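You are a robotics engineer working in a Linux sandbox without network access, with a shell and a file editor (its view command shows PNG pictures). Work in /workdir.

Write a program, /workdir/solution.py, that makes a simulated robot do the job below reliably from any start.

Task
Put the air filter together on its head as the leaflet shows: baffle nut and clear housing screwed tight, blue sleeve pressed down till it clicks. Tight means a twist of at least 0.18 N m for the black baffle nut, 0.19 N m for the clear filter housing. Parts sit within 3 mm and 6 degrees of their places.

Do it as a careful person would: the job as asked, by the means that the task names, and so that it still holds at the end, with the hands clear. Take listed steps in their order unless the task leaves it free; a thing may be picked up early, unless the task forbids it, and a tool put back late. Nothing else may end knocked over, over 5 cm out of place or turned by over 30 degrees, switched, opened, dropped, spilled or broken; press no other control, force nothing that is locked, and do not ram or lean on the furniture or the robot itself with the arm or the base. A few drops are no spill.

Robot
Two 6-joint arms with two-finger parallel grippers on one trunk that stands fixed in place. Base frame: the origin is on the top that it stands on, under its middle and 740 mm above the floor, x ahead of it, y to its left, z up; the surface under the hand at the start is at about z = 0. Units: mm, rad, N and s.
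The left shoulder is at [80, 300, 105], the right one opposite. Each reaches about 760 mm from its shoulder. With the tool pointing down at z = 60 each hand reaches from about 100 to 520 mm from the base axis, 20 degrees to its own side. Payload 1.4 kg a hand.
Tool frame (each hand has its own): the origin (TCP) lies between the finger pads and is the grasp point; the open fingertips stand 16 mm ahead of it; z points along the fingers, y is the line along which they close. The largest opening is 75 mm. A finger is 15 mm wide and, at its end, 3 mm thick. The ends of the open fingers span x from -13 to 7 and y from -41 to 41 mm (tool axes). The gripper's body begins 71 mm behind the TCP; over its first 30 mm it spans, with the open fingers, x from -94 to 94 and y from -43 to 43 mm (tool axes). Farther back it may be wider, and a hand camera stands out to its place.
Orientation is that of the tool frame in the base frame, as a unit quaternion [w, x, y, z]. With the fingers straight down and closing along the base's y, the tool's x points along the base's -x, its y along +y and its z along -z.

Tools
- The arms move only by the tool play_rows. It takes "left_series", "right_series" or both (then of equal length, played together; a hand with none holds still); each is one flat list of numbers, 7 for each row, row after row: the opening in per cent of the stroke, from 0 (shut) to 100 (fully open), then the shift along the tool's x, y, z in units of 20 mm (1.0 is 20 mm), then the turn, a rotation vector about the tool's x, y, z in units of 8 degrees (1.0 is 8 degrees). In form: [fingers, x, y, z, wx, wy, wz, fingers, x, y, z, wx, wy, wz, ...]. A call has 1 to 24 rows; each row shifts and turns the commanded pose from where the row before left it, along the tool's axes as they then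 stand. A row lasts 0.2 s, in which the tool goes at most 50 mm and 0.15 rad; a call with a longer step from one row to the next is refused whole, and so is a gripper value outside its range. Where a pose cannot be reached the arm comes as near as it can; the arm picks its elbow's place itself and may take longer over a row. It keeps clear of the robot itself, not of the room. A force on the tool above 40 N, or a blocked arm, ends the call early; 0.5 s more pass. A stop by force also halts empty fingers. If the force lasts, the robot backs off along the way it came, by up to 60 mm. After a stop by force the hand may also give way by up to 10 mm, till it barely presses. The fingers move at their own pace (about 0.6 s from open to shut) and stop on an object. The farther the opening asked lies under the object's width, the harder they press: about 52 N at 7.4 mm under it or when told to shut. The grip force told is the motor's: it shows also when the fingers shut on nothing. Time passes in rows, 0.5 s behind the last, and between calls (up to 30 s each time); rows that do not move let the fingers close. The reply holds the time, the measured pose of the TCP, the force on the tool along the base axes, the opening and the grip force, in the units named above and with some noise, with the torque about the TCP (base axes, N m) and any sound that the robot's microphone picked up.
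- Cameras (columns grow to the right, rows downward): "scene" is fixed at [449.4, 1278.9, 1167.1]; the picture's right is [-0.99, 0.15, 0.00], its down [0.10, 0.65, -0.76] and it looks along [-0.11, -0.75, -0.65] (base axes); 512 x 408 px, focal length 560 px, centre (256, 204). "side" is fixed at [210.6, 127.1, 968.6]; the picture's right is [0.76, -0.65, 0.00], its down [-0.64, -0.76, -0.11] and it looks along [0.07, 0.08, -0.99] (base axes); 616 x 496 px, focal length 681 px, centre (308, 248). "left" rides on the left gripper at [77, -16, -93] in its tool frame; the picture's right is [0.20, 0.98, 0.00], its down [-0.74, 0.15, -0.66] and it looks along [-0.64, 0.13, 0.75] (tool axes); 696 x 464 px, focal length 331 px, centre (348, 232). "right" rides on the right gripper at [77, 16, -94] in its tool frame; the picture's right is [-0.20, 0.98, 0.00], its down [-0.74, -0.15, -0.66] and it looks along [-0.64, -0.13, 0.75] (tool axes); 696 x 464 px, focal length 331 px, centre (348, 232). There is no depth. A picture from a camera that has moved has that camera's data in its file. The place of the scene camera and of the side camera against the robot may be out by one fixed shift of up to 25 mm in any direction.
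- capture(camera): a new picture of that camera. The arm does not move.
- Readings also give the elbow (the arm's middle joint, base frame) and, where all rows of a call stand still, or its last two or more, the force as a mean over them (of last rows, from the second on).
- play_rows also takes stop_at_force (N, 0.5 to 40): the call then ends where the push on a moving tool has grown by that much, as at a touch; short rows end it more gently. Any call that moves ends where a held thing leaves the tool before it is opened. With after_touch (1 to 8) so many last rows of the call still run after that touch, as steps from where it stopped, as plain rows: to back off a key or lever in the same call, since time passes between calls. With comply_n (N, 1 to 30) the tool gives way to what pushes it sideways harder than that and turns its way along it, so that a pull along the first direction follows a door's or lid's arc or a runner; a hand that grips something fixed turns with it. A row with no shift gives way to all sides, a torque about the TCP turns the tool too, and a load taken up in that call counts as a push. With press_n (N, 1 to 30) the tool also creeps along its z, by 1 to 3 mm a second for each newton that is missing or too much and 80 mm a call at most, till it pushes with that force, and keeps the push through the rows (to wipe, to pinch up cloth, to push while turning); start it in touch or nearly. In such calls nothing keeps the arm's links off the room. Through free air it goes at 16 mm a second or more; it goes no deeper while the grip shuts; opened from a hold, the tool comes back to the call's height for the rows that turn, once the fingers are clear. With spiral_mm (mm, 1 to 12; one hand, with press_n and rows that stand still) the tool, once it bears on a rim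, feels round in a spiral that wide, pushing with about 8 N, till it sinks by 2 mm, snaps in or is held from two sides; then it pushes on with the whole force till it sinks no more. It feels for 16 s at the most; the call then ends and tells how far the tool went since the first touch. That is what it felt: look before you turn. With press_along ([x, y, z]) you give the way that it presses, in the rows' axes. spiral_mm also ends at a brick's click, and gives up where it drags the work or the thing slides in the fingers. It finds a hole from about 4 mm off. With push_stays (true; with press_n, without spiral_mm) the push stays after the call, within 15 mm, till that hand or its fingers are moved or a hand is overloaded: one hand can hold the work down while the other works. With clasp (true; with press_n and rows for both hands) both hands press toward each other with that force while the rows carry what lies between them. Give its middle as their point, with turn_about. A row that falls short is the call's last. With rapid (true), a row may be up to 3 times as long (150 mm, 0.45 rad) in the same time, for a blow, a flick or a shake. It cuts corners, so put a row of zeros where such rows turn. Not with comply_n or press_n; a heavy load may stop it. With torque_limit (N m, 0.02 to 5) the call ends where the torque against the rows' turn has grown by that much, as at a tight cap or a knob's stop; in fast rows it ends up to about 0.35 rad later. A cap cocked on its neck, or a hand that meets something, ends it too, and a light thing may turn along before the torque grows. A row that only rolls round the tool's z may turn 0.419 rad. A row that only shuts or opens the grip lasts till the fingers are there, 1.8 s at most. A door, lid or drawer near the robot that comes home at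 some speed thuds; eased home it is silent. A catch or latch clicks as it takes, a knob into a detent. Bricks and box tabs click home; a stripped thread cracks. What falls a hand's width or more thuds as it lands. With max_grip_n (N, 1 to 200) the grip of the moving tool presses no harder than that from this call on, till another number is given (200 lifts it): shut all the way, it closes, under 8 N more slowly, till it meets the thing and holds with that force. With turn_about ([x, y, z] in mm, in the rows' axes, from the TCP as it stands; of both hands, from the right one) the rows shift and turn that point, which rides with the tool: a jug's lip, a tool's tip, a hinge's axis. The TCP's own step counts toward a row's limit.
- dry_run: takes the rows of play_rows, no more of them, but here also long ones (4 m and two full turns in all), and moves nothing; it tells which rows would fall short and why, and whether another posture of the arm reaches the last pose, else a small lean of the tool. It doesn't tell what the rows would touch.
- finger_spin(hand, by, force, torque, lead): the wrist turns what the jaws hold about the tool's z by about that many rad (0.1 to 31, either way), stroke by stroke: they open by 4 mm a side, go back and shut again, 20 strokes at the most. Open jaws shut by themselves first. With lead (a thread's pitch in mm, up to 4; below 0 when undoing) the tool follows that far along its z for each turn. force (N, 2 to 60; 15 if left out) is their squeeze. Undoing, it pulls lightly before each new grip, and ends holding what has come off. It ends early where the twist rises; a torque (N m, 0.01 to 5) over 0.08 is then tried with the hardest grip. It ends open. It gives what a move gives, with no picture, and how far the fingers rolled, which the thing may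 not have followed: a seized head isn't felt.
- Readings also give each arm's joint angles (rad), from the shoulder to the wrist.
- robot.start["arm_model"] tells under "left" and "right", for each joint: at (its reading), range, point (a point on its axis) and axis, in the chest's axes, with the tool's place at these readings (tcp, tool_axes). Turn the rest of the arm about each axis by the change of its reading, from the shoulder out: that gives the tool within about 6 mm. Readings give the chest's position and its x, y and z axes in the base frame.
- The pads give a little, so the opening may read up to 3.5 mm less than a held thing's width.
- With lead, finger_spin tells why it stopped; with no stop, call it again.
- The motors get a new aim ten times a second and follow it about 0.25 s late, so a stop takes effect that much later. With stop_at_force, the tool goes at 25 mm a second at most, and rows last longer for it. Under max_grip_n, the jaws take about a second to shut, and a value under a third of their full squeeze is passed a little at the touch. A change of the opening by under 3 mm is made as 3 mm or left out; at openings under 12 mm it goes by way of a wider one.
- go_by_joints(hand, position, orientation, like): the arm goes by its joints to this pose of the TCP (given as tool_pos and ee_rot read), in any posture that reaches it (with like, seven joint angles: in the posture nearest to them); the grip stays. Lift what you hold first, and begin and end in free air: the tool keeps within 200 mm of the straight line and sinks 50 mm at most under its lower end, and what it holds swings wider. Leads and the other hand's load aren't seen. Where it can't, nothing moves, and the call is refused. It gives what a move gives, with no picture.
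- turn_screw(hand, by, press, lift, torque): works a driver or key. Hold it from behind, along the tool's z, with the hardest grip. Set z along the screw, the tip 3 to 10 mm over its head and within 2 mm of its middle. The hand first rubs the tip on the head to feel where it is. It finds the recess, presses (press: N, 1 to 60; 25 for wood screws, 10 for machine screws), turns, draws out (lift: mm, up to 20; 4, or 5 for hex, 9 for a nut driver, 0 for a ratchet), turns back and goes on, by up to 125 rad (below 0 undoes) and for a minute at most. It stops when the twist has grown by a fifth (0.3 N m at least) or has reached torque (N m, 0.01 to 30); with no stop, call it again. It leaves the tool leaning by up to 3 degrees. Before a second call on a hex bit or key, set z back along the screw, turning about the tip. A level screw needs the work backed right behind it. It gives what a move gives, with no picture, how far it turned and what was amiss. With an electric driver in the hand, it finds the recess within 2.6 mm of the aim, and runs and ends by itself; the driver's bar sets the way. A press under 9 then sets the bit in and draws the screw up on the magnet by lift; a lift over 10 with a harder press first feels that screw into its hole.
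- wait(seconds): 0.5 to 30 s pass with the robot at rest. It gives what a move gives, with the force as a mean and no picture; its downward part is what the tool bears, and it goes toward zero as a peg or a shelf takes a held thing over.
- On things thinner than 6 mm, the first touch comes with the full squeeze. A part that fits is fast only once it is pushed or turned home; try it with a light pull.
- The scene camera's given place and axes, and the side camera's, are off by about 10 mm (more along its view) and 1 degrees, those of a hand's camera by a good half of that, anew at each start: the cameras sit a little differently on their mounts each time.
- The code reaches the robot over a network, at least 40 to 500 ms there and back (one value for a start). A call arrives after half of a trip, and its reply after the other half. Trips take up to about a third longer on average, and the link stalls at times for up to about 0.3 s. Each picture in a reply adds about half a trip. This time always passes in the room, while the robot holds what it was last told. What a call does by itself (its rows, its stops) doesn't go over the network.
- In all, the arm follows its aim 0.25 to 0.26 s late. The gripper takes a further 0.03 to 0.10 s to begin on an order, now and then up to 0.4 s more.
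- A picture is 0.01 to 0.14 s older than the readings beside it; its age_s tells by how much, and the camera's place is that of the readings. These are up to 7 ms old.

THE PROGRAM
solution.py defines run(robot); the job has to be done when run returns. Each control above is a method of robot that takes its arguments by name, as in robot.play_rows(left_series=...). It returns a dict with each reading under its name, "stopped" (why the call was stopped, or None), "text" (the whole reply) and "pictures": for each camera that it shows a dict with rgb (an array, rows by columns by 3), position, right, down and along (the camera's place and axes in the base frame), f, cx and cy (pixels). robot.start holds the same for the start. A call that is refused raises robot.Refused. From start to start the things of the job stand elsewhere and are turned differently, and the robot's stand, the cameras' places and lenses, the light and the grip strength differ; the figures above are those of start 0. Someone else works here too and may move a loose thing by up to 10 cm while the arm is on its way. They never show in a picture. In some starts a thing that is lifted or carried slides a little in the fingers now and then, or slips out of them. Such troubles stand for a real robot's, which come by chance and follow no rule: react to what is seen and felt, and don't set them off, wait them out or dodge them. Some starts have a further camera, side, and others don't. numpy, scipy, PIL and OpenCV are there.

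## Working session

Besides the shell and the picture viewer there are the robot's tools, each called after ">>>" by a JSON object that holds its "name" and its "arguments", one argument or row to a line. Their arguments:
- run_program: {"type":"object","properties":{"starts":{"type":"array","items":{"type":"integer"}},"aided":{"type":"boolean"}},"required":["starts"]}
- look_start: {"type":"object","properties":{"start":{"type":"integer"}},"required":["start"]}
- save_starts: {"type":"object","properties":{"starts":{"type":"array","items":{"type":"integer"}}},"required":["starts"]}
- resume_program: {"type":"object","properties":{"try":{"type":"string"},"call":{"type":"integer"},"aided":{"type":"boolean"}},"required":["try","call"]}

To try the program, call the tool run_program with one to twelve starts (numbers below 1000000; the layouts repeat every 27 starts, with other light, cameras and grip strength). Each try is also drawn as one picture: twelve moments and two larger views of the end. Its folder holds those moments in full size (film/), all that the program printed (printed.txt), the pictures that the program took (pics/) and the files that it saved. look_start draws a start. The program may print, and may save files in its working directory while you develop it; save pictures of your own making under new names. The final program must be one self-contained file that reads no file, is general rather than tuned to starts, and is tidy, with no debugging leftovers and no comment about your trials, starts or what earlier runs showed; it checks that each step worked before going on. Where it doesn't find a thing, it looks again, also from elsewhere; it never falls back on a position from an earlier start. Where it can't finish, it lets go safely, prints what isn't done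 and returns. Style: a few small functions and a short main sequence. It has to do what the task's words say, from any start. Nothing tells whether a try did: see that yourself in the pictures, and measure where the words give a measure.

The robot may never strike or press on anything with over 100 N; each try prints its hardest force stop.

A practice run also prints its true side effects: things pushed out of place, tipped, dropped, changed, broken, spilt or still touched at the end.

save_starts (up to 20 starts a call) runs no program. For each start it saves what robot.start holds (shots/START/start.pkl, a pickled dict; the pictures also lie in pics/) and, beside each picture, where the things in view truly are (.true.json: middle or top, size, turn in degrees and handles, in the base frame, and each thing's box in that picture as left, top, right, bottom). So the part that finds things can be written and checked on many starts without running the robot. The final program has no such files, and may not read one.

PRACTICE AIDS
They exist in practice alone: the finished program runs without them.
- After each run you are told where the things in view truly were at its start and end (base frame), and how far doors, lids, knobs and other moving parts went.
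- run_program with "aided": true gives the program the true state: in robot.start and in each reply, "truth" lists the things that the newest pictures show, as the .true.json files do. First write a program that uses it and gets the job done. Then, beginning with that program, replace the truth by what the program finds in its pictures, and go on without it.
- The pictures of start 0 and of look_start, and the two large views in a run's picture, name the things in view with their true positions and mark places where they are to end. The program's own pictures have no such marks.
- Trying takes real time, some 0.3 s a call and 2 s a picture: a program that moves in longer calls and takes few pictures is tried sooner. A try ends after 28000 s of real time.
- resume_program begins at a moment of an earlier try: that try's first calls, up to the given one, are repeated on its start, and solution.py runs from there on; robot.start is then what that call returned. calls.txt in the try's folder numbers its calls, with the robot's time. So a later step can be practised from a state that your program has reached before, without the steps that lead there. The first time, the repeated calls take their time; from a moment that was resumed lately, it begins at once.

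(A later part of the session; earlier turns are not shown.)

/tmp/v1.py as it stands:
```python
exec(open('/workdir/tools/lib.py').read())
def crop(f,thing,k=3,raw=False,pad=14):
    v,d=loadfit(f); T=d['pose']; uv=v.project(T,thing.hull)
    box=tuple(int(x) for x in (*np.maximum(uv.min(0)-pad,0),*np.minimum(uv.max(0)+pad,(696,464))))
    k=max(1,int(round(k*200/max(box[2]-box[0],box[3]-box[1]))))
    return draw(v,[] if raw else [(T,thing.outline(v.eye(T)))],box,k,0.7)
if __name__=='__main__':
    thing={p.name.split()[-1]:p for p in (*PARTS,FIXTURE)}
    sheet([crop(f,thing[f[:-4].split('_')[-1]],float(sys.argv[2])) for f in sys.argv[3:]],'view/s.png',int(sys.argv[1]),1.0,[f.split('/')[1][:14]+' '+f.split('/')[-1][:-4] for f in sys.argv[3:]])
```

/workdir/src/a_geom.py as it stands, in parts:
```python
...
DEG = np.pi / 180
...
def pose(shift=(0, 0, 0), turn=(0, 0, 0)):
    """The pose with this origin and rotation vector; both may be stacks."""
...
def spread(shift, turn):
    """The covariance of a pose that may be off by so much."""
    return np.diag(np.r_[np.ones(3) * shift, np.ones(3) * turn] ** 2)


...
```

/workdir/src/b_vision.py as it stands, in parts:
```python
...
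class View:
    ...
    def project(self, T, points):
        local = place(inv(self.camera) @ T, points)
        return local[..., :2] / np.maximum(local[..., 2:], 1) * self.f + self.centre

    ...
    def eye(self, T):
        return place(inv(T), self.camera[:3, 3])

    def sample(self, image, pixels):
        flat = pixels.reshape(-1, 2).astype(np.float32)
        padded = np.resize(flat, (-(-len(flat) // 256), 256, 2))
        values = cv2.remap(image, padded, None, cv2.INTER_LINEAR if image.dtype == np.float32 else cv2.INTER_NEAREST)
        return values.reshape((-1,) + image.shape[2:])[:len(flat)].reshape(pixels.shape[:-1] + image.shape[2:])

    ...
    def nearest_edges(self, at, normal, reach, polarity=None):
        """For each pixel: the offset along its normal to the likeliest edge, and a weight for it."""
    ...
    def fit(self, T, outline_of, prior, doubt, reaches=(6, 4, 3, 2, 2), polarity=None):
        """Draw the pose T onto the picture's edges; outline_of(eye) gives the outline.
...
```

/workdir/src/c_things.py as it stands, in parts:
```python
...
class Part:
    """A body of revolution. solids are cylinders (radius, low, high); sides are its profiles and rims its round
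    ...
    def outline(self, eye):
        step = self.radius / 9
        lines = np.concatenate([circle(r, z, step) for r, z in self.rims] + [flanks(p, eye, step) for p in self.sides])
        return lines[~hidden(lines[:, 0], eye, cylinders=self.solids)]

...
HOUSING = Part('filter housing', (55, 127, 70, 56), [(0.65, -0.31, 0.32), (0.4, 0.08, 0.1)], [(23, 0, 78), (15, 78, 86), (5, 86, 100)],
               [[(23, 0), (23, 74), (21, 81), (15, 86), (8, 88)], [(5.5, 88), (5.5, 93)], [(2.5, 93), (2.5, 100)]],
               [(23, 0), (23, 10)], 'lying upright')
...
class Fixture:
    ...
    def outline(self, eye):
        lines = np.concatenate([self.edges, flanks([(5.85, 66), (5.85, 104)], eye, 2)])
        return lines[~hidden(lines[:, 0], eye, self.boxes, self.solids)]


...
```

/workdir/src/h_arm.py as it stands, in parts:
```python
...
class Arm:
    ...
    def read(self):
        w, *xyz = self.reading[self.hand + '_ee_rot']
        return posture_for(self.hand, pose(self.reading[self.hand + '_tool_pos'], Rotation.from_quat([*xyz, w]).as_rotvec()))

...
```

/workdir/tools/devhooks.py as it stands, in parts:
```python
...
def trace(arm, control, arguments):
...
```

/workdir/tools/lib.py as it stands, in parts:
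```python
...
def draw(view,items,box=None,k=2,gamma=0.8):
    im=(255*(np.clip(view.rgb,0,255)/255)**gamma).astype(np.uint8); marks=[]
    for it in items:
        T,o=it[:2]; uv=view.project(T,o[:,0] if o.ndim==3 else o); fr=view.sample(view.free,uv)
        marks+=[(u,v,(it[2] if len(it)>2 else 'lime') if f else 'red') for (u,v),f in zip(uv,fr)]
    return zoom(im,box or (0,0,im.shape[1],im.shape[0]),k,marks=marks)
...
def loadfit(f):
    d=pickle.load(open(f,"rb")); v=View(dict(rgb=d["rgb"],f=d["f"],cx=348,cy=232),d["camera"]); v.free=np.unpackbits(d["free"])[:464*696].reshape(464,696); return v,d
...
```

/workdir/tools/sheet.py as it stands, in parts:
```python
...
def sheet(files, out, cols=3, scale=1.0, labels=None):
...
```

View /workdir/view/s.png

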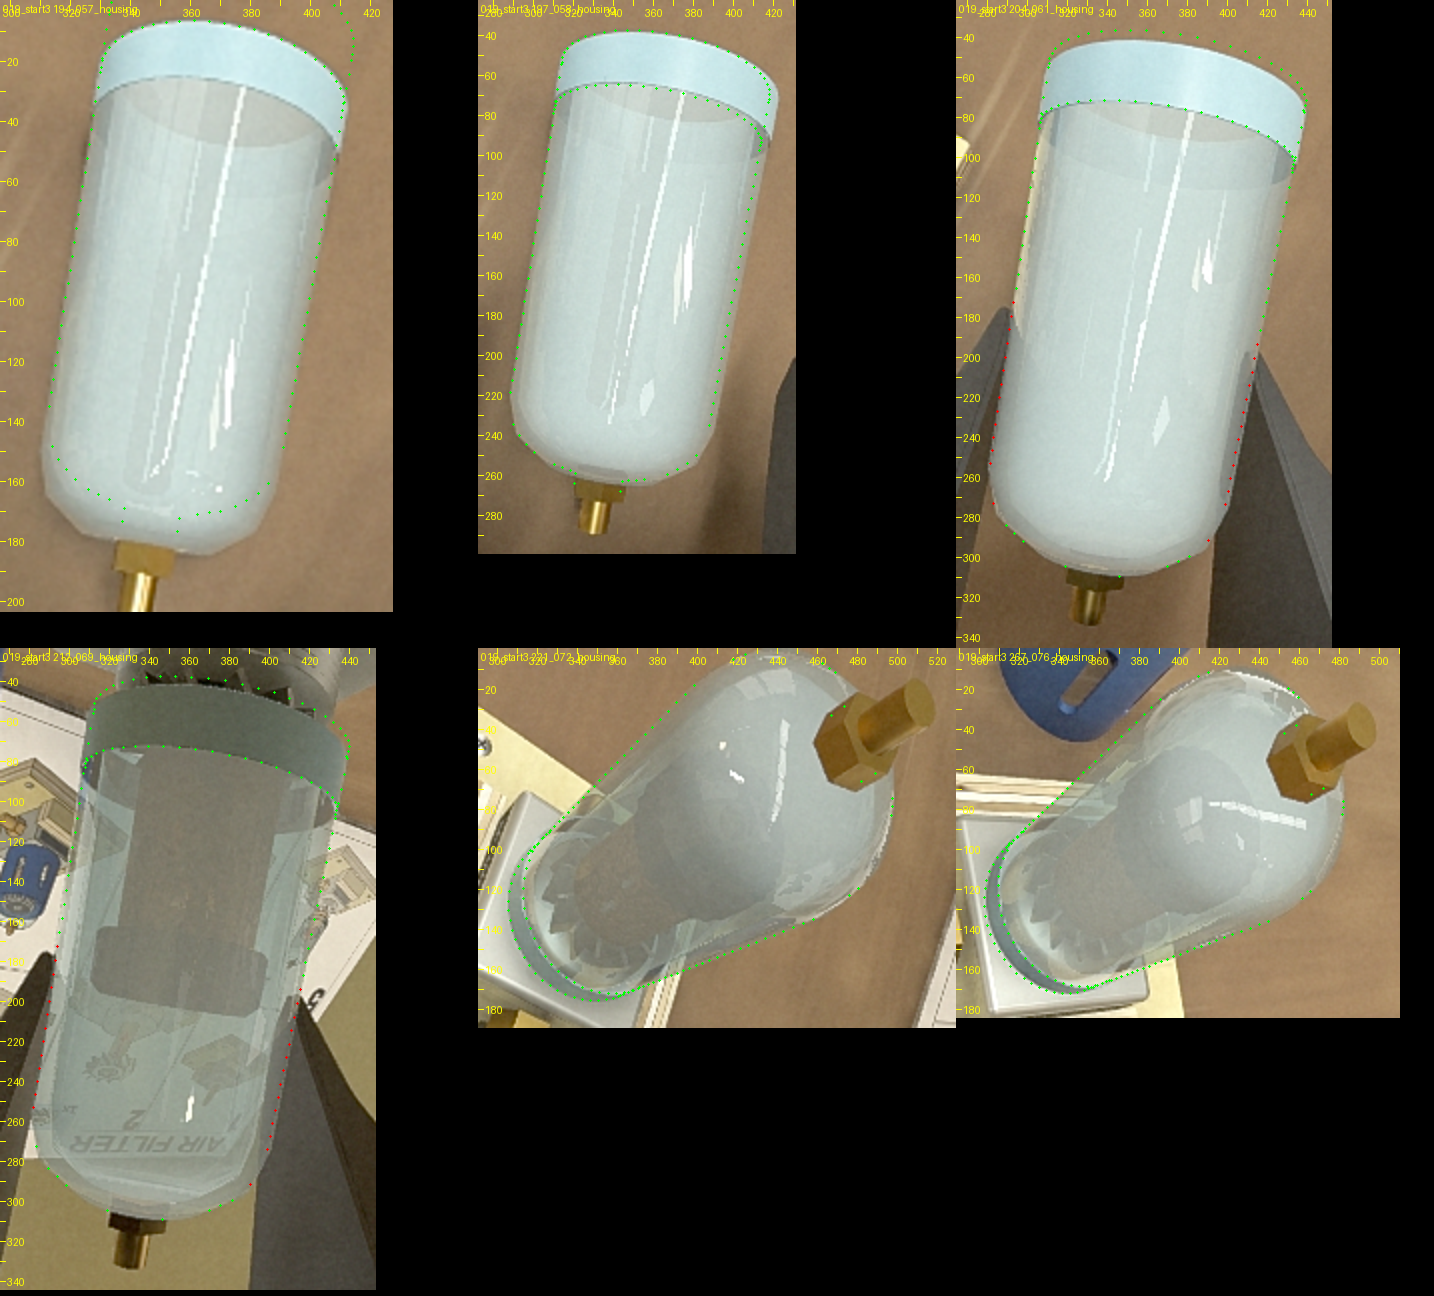

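```bash
cd /workdir; cat > /tmp/v2.py <<'E'
exec(open('/tmp/v1.py').read().split("if __name__")[0])
d='runs/019_start3/fits/'
F=[loadfit(d+n+'_housing.pkl') for n in '025_007 194_057 197_058 199_059 204_061 206_063 221_072 267_076'.split()]
F[1][1]['pose']=F[1][1]['pose']@pose(9*Z)
p=dict(ch=9,br=22.6,z1=76,r2=20,z2=83,r3=14,z3=87,hr=5.5,h0=87,h1=93,sr=2.6)
def make(p):
    g=type('g',(),p)
    return Part('h',(0,0,0,0),HOUSING.colour,[(23.5,0,g.ch),(g.br,g.ch,g.z1),(g.r2-2,g.z1,g.z2),(g.r3-2,g.z2,g.z3),(g.hr-.5,g.h0,g.h1),(g.sr,g.h1,100)],
      [[(23.5,0),(23.5,g.ch)],[(g.br,g.ch),(g.br,g.z1),(g.r2,g.z2),(g.r3,g.z3)],[(g.hr,g.h0),(g.hr,g.h1)],[(g.sr,g.h1),(g.sr,100)]],[(23.5,0),(23.5,g.ch),(g.sr,100)],'lying')
def score(p,upd=False):
    P=make(p); s=[]
    for v,dd in F:
        f=v.fit(dd['pose'],P.outline,dd['pose'],spread(3,2*DEG),(6,4,3,2) if upd else (2,2))
        at,n=v.trace(f.pose,P.outline(v.eye(f.pose))); m,w=v.nearest_edges(at,n,2)
        s.append((w*np.exp(-(m/0.9)**2)).sum()/v.sample(v.free,at).sum())
        if upd: dd['pose']=f.pose
    return np.array(s)
print(score(p,True))
best=score(p).mean()
for step in (1,0.6,0.3):
    for rep in range(2):
        for k in p:
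            for sg in (1,-1):
                q=dict(p); q[k]=round(q[k]+sg*step*(0.4 if k in('br','hr','sr') else 1),2)
                if not(q['z1']<q['z2']<q['z3'] and q['h0']<q['h1']): continue
                s=score(q).mean()
                if s>best: best,p=s,q; break
        print(step,round(best,3),p,score(p,True),flush=True)
P=make(p); ims=[]
for v,dd in [F[i] for i in (1,2,4,6,7,0)]:
    T=dd['pose']; uv=v.project(T,P.hull); box=tuple(int(x) for x in (*np.maximum(uv.min(0)-10,0),*np.minimum(uv.max(0)+10,(696,464))))
    ims.append(draw(v,[(T,P.outline(v.eye(T)))],box,int(round(480/max(box[2]-box[0],box[3]-box[1]))),0.7))
sheet(ims,'view/s.png',3)
E
python3 /tmp/v2.py
```

```text
[0.8  0.56 0.6  0.62 0.57 0.65 0.54 0.51]
1 0.664 {'ch': 9, 'br': 23.0, 'z1': 77, 'r2': 21, 'z2': 83, 'r3': 14, 'z3': 87, 'hr': 5.5, 'h0': 87, 'h1': 93, 'sr': 3.0} [0.82 0.72 0.7  0.7  0.5  0.65 0.56 0.6 ]
1 0.709 {'ch': 9, 'br': 23.4, 'z1': 77, 'r2': 22, 'z2': 84, 'r3': 13, 'z3': 86, 'hr': 5.9, 'h0': 88, 'h1': 93, 'sr': 3.0} [0.79 0.71 0.77 0.77 0.75 0.74 0.57 0.58]
0.6 0.716 {'ch': 9, 'br': 23.4, 'z1': 77.6, 'r2': 22.6, 'z2': 84, 'r3': 13, 'z3': 86, 'hr': 5.9, 'h0': 88.6, 'h1': 93, 'sr': 3.0} [0.79 0.7  0.78 0.77 0.76 0.74 0.59 0.59]
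0.6 0.718 {'ch': 9, 'br': 23.4, 'z1': 77.6, 'r2': 22.6, 'z2': 84, 'r3': 13, 'z3': 86, 'hr': 5.9, 'h0': 89.2, 'h1': 93.6, 'sr': 3.0} [0.8  0.71 0.79 0.77 0.76 0.74 0.58 0.59]
0.3 0.736 {'ch': 8.7, 'br': 23.28, 'z1': 77.6, 'r2': 22.9, 'z2': 84, 'r3': 12.7, 'z3': 85.7, 'hr': 6.02, 'h0': 89.2, 'h1': 93.6, 'sr': 3.0} [0.8  0.74 0.81 0.8  0.81 0.72 0.58 0.61]
0.3 0.736 {'ch': 8.7, 'br': 23.28, 'z1': 77.6, 'r2': 22.9, 'z2': 84, 'r3': 12.7, 'z3': 85.7, 'hr': 6.02, 'h0': 89.2, 'h1': 93.6, 'sr': 3.0} [0.8  0.75 0.8  0.8  0.82 0.72 0.58 0.61]
```

View /workdir/view/s.png

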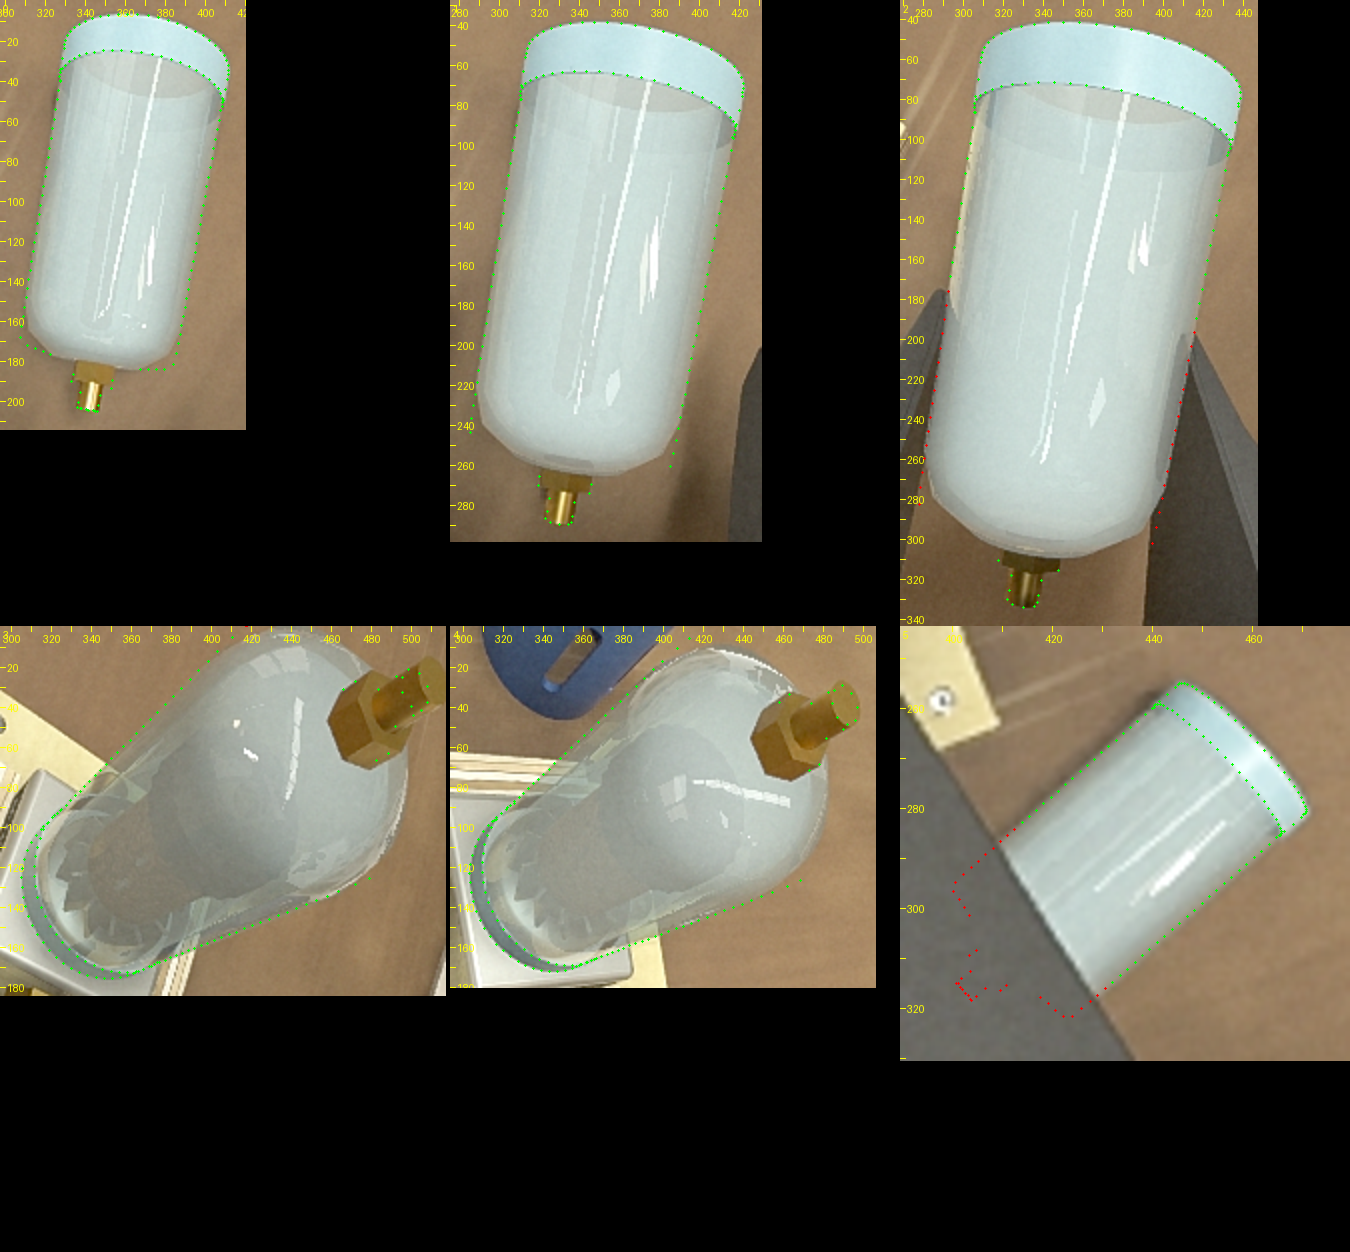

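```bash
cd /workdir; sed -i 's|/v.sample(v.free,at).sum())|/200)|; s|^p=dict.*|p=dict(ch=8.7,br=23.3,z1=75,r2=20.5,z2=82,r3=14,z3=86,hr=6,h0=87,h1=93.4,sr=3)|; s|for step in (1,0.6,0.3)|for step in (1,0.5)|' /tmp/v2.py; python3 /tmp/v2.py; cp view/s.png view/a.png; ls runs/019_start3/fits | grep sleeve.jpg | tr '\n' ' '; d=runs/019_start3/fits; python3 /tmp/v1.py 4 2 $d/{271,274,283,301}_*_sleeve.pkl; python3 - <<'E'
from PIL import Image
a=Image.open('/workdir/view/a.png').crop((0,0,1350,1010)).resize((1080,808)); b=Image.open('/workdir/view/s.png')
S=Image.new('RGB',(max(a.width,b.width),a.height+b.height)); S.paste(a,(0,0)); S.paste(b,(0,a.height)); S.save('/workdir/view/s.png'); print(S.size)
E
```

```text
[0.43 0.54 0.53 0.53 0.39 0.33 0.4  0.41]
1 0.481 {'ch': 8.7, 'br': 23.3, 'z1': 76, 'r2': 19.5, 'z2': 81, 'r3': 13, 'z3': 86, 'hr': 6.4, 'h0': 88, 'h1': 93.4, 'sr': 3.4} [0.43 0.58 0.58 0.55 0.42 0.36 0.45 0.46]
1 0.482 {'ch': 8.7, 'br': 23.3, 'z1': 77, 'r2': 19.5, 'z2': 81, 'r3': 13, 'z3': 86, 'hr': 6.4, 'h0': 88, 'h1': 93.4, 'sr': 3.4} [0.44 0.59 0.58 0.56 0.43 0.37 0.44 0.46]
0.5 0.483 {'ch': 8.7, 'br': 23.3, 'z1': 77, 'r2': 19.5, 'z2': 81, 'r3': 13, 'z3': 86, 'hr': 6.4, 'h0': 88.5, 'h1': 93.4, 'sr': 3.4} [0.44 0.59 0.58 0.56 0.43 0.37 0.44 0.46]
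0.5 0.484 {'ch': 8.7, 'br': 23.3, 'z1': 77, 'r2': 19.5, 'z2': 81, 'r3': 13, 'z3': 86, 'hr': 6.4, 'h0': 88.5, 'h1': 93.4, 'sr': 3.6} [0.44 0.59 0.58 0.55 0.43 0.37 0.43 0.46]
025_006_sleeve.jpg 271_077_sleeve.jpg 274_078_sleeve.jpg 276_079_sleeve.jpg 283_080_sleeve.jpg 285_081_sleeve.jpg 285_082_sleeve.jpg 289_084_sleeve.jpg 289_085_sleeve.jpg 293_087_sleeve.jpg 293_088_sleeve.jpg 301_091_sleeve.jpg (1440, 1272)
```

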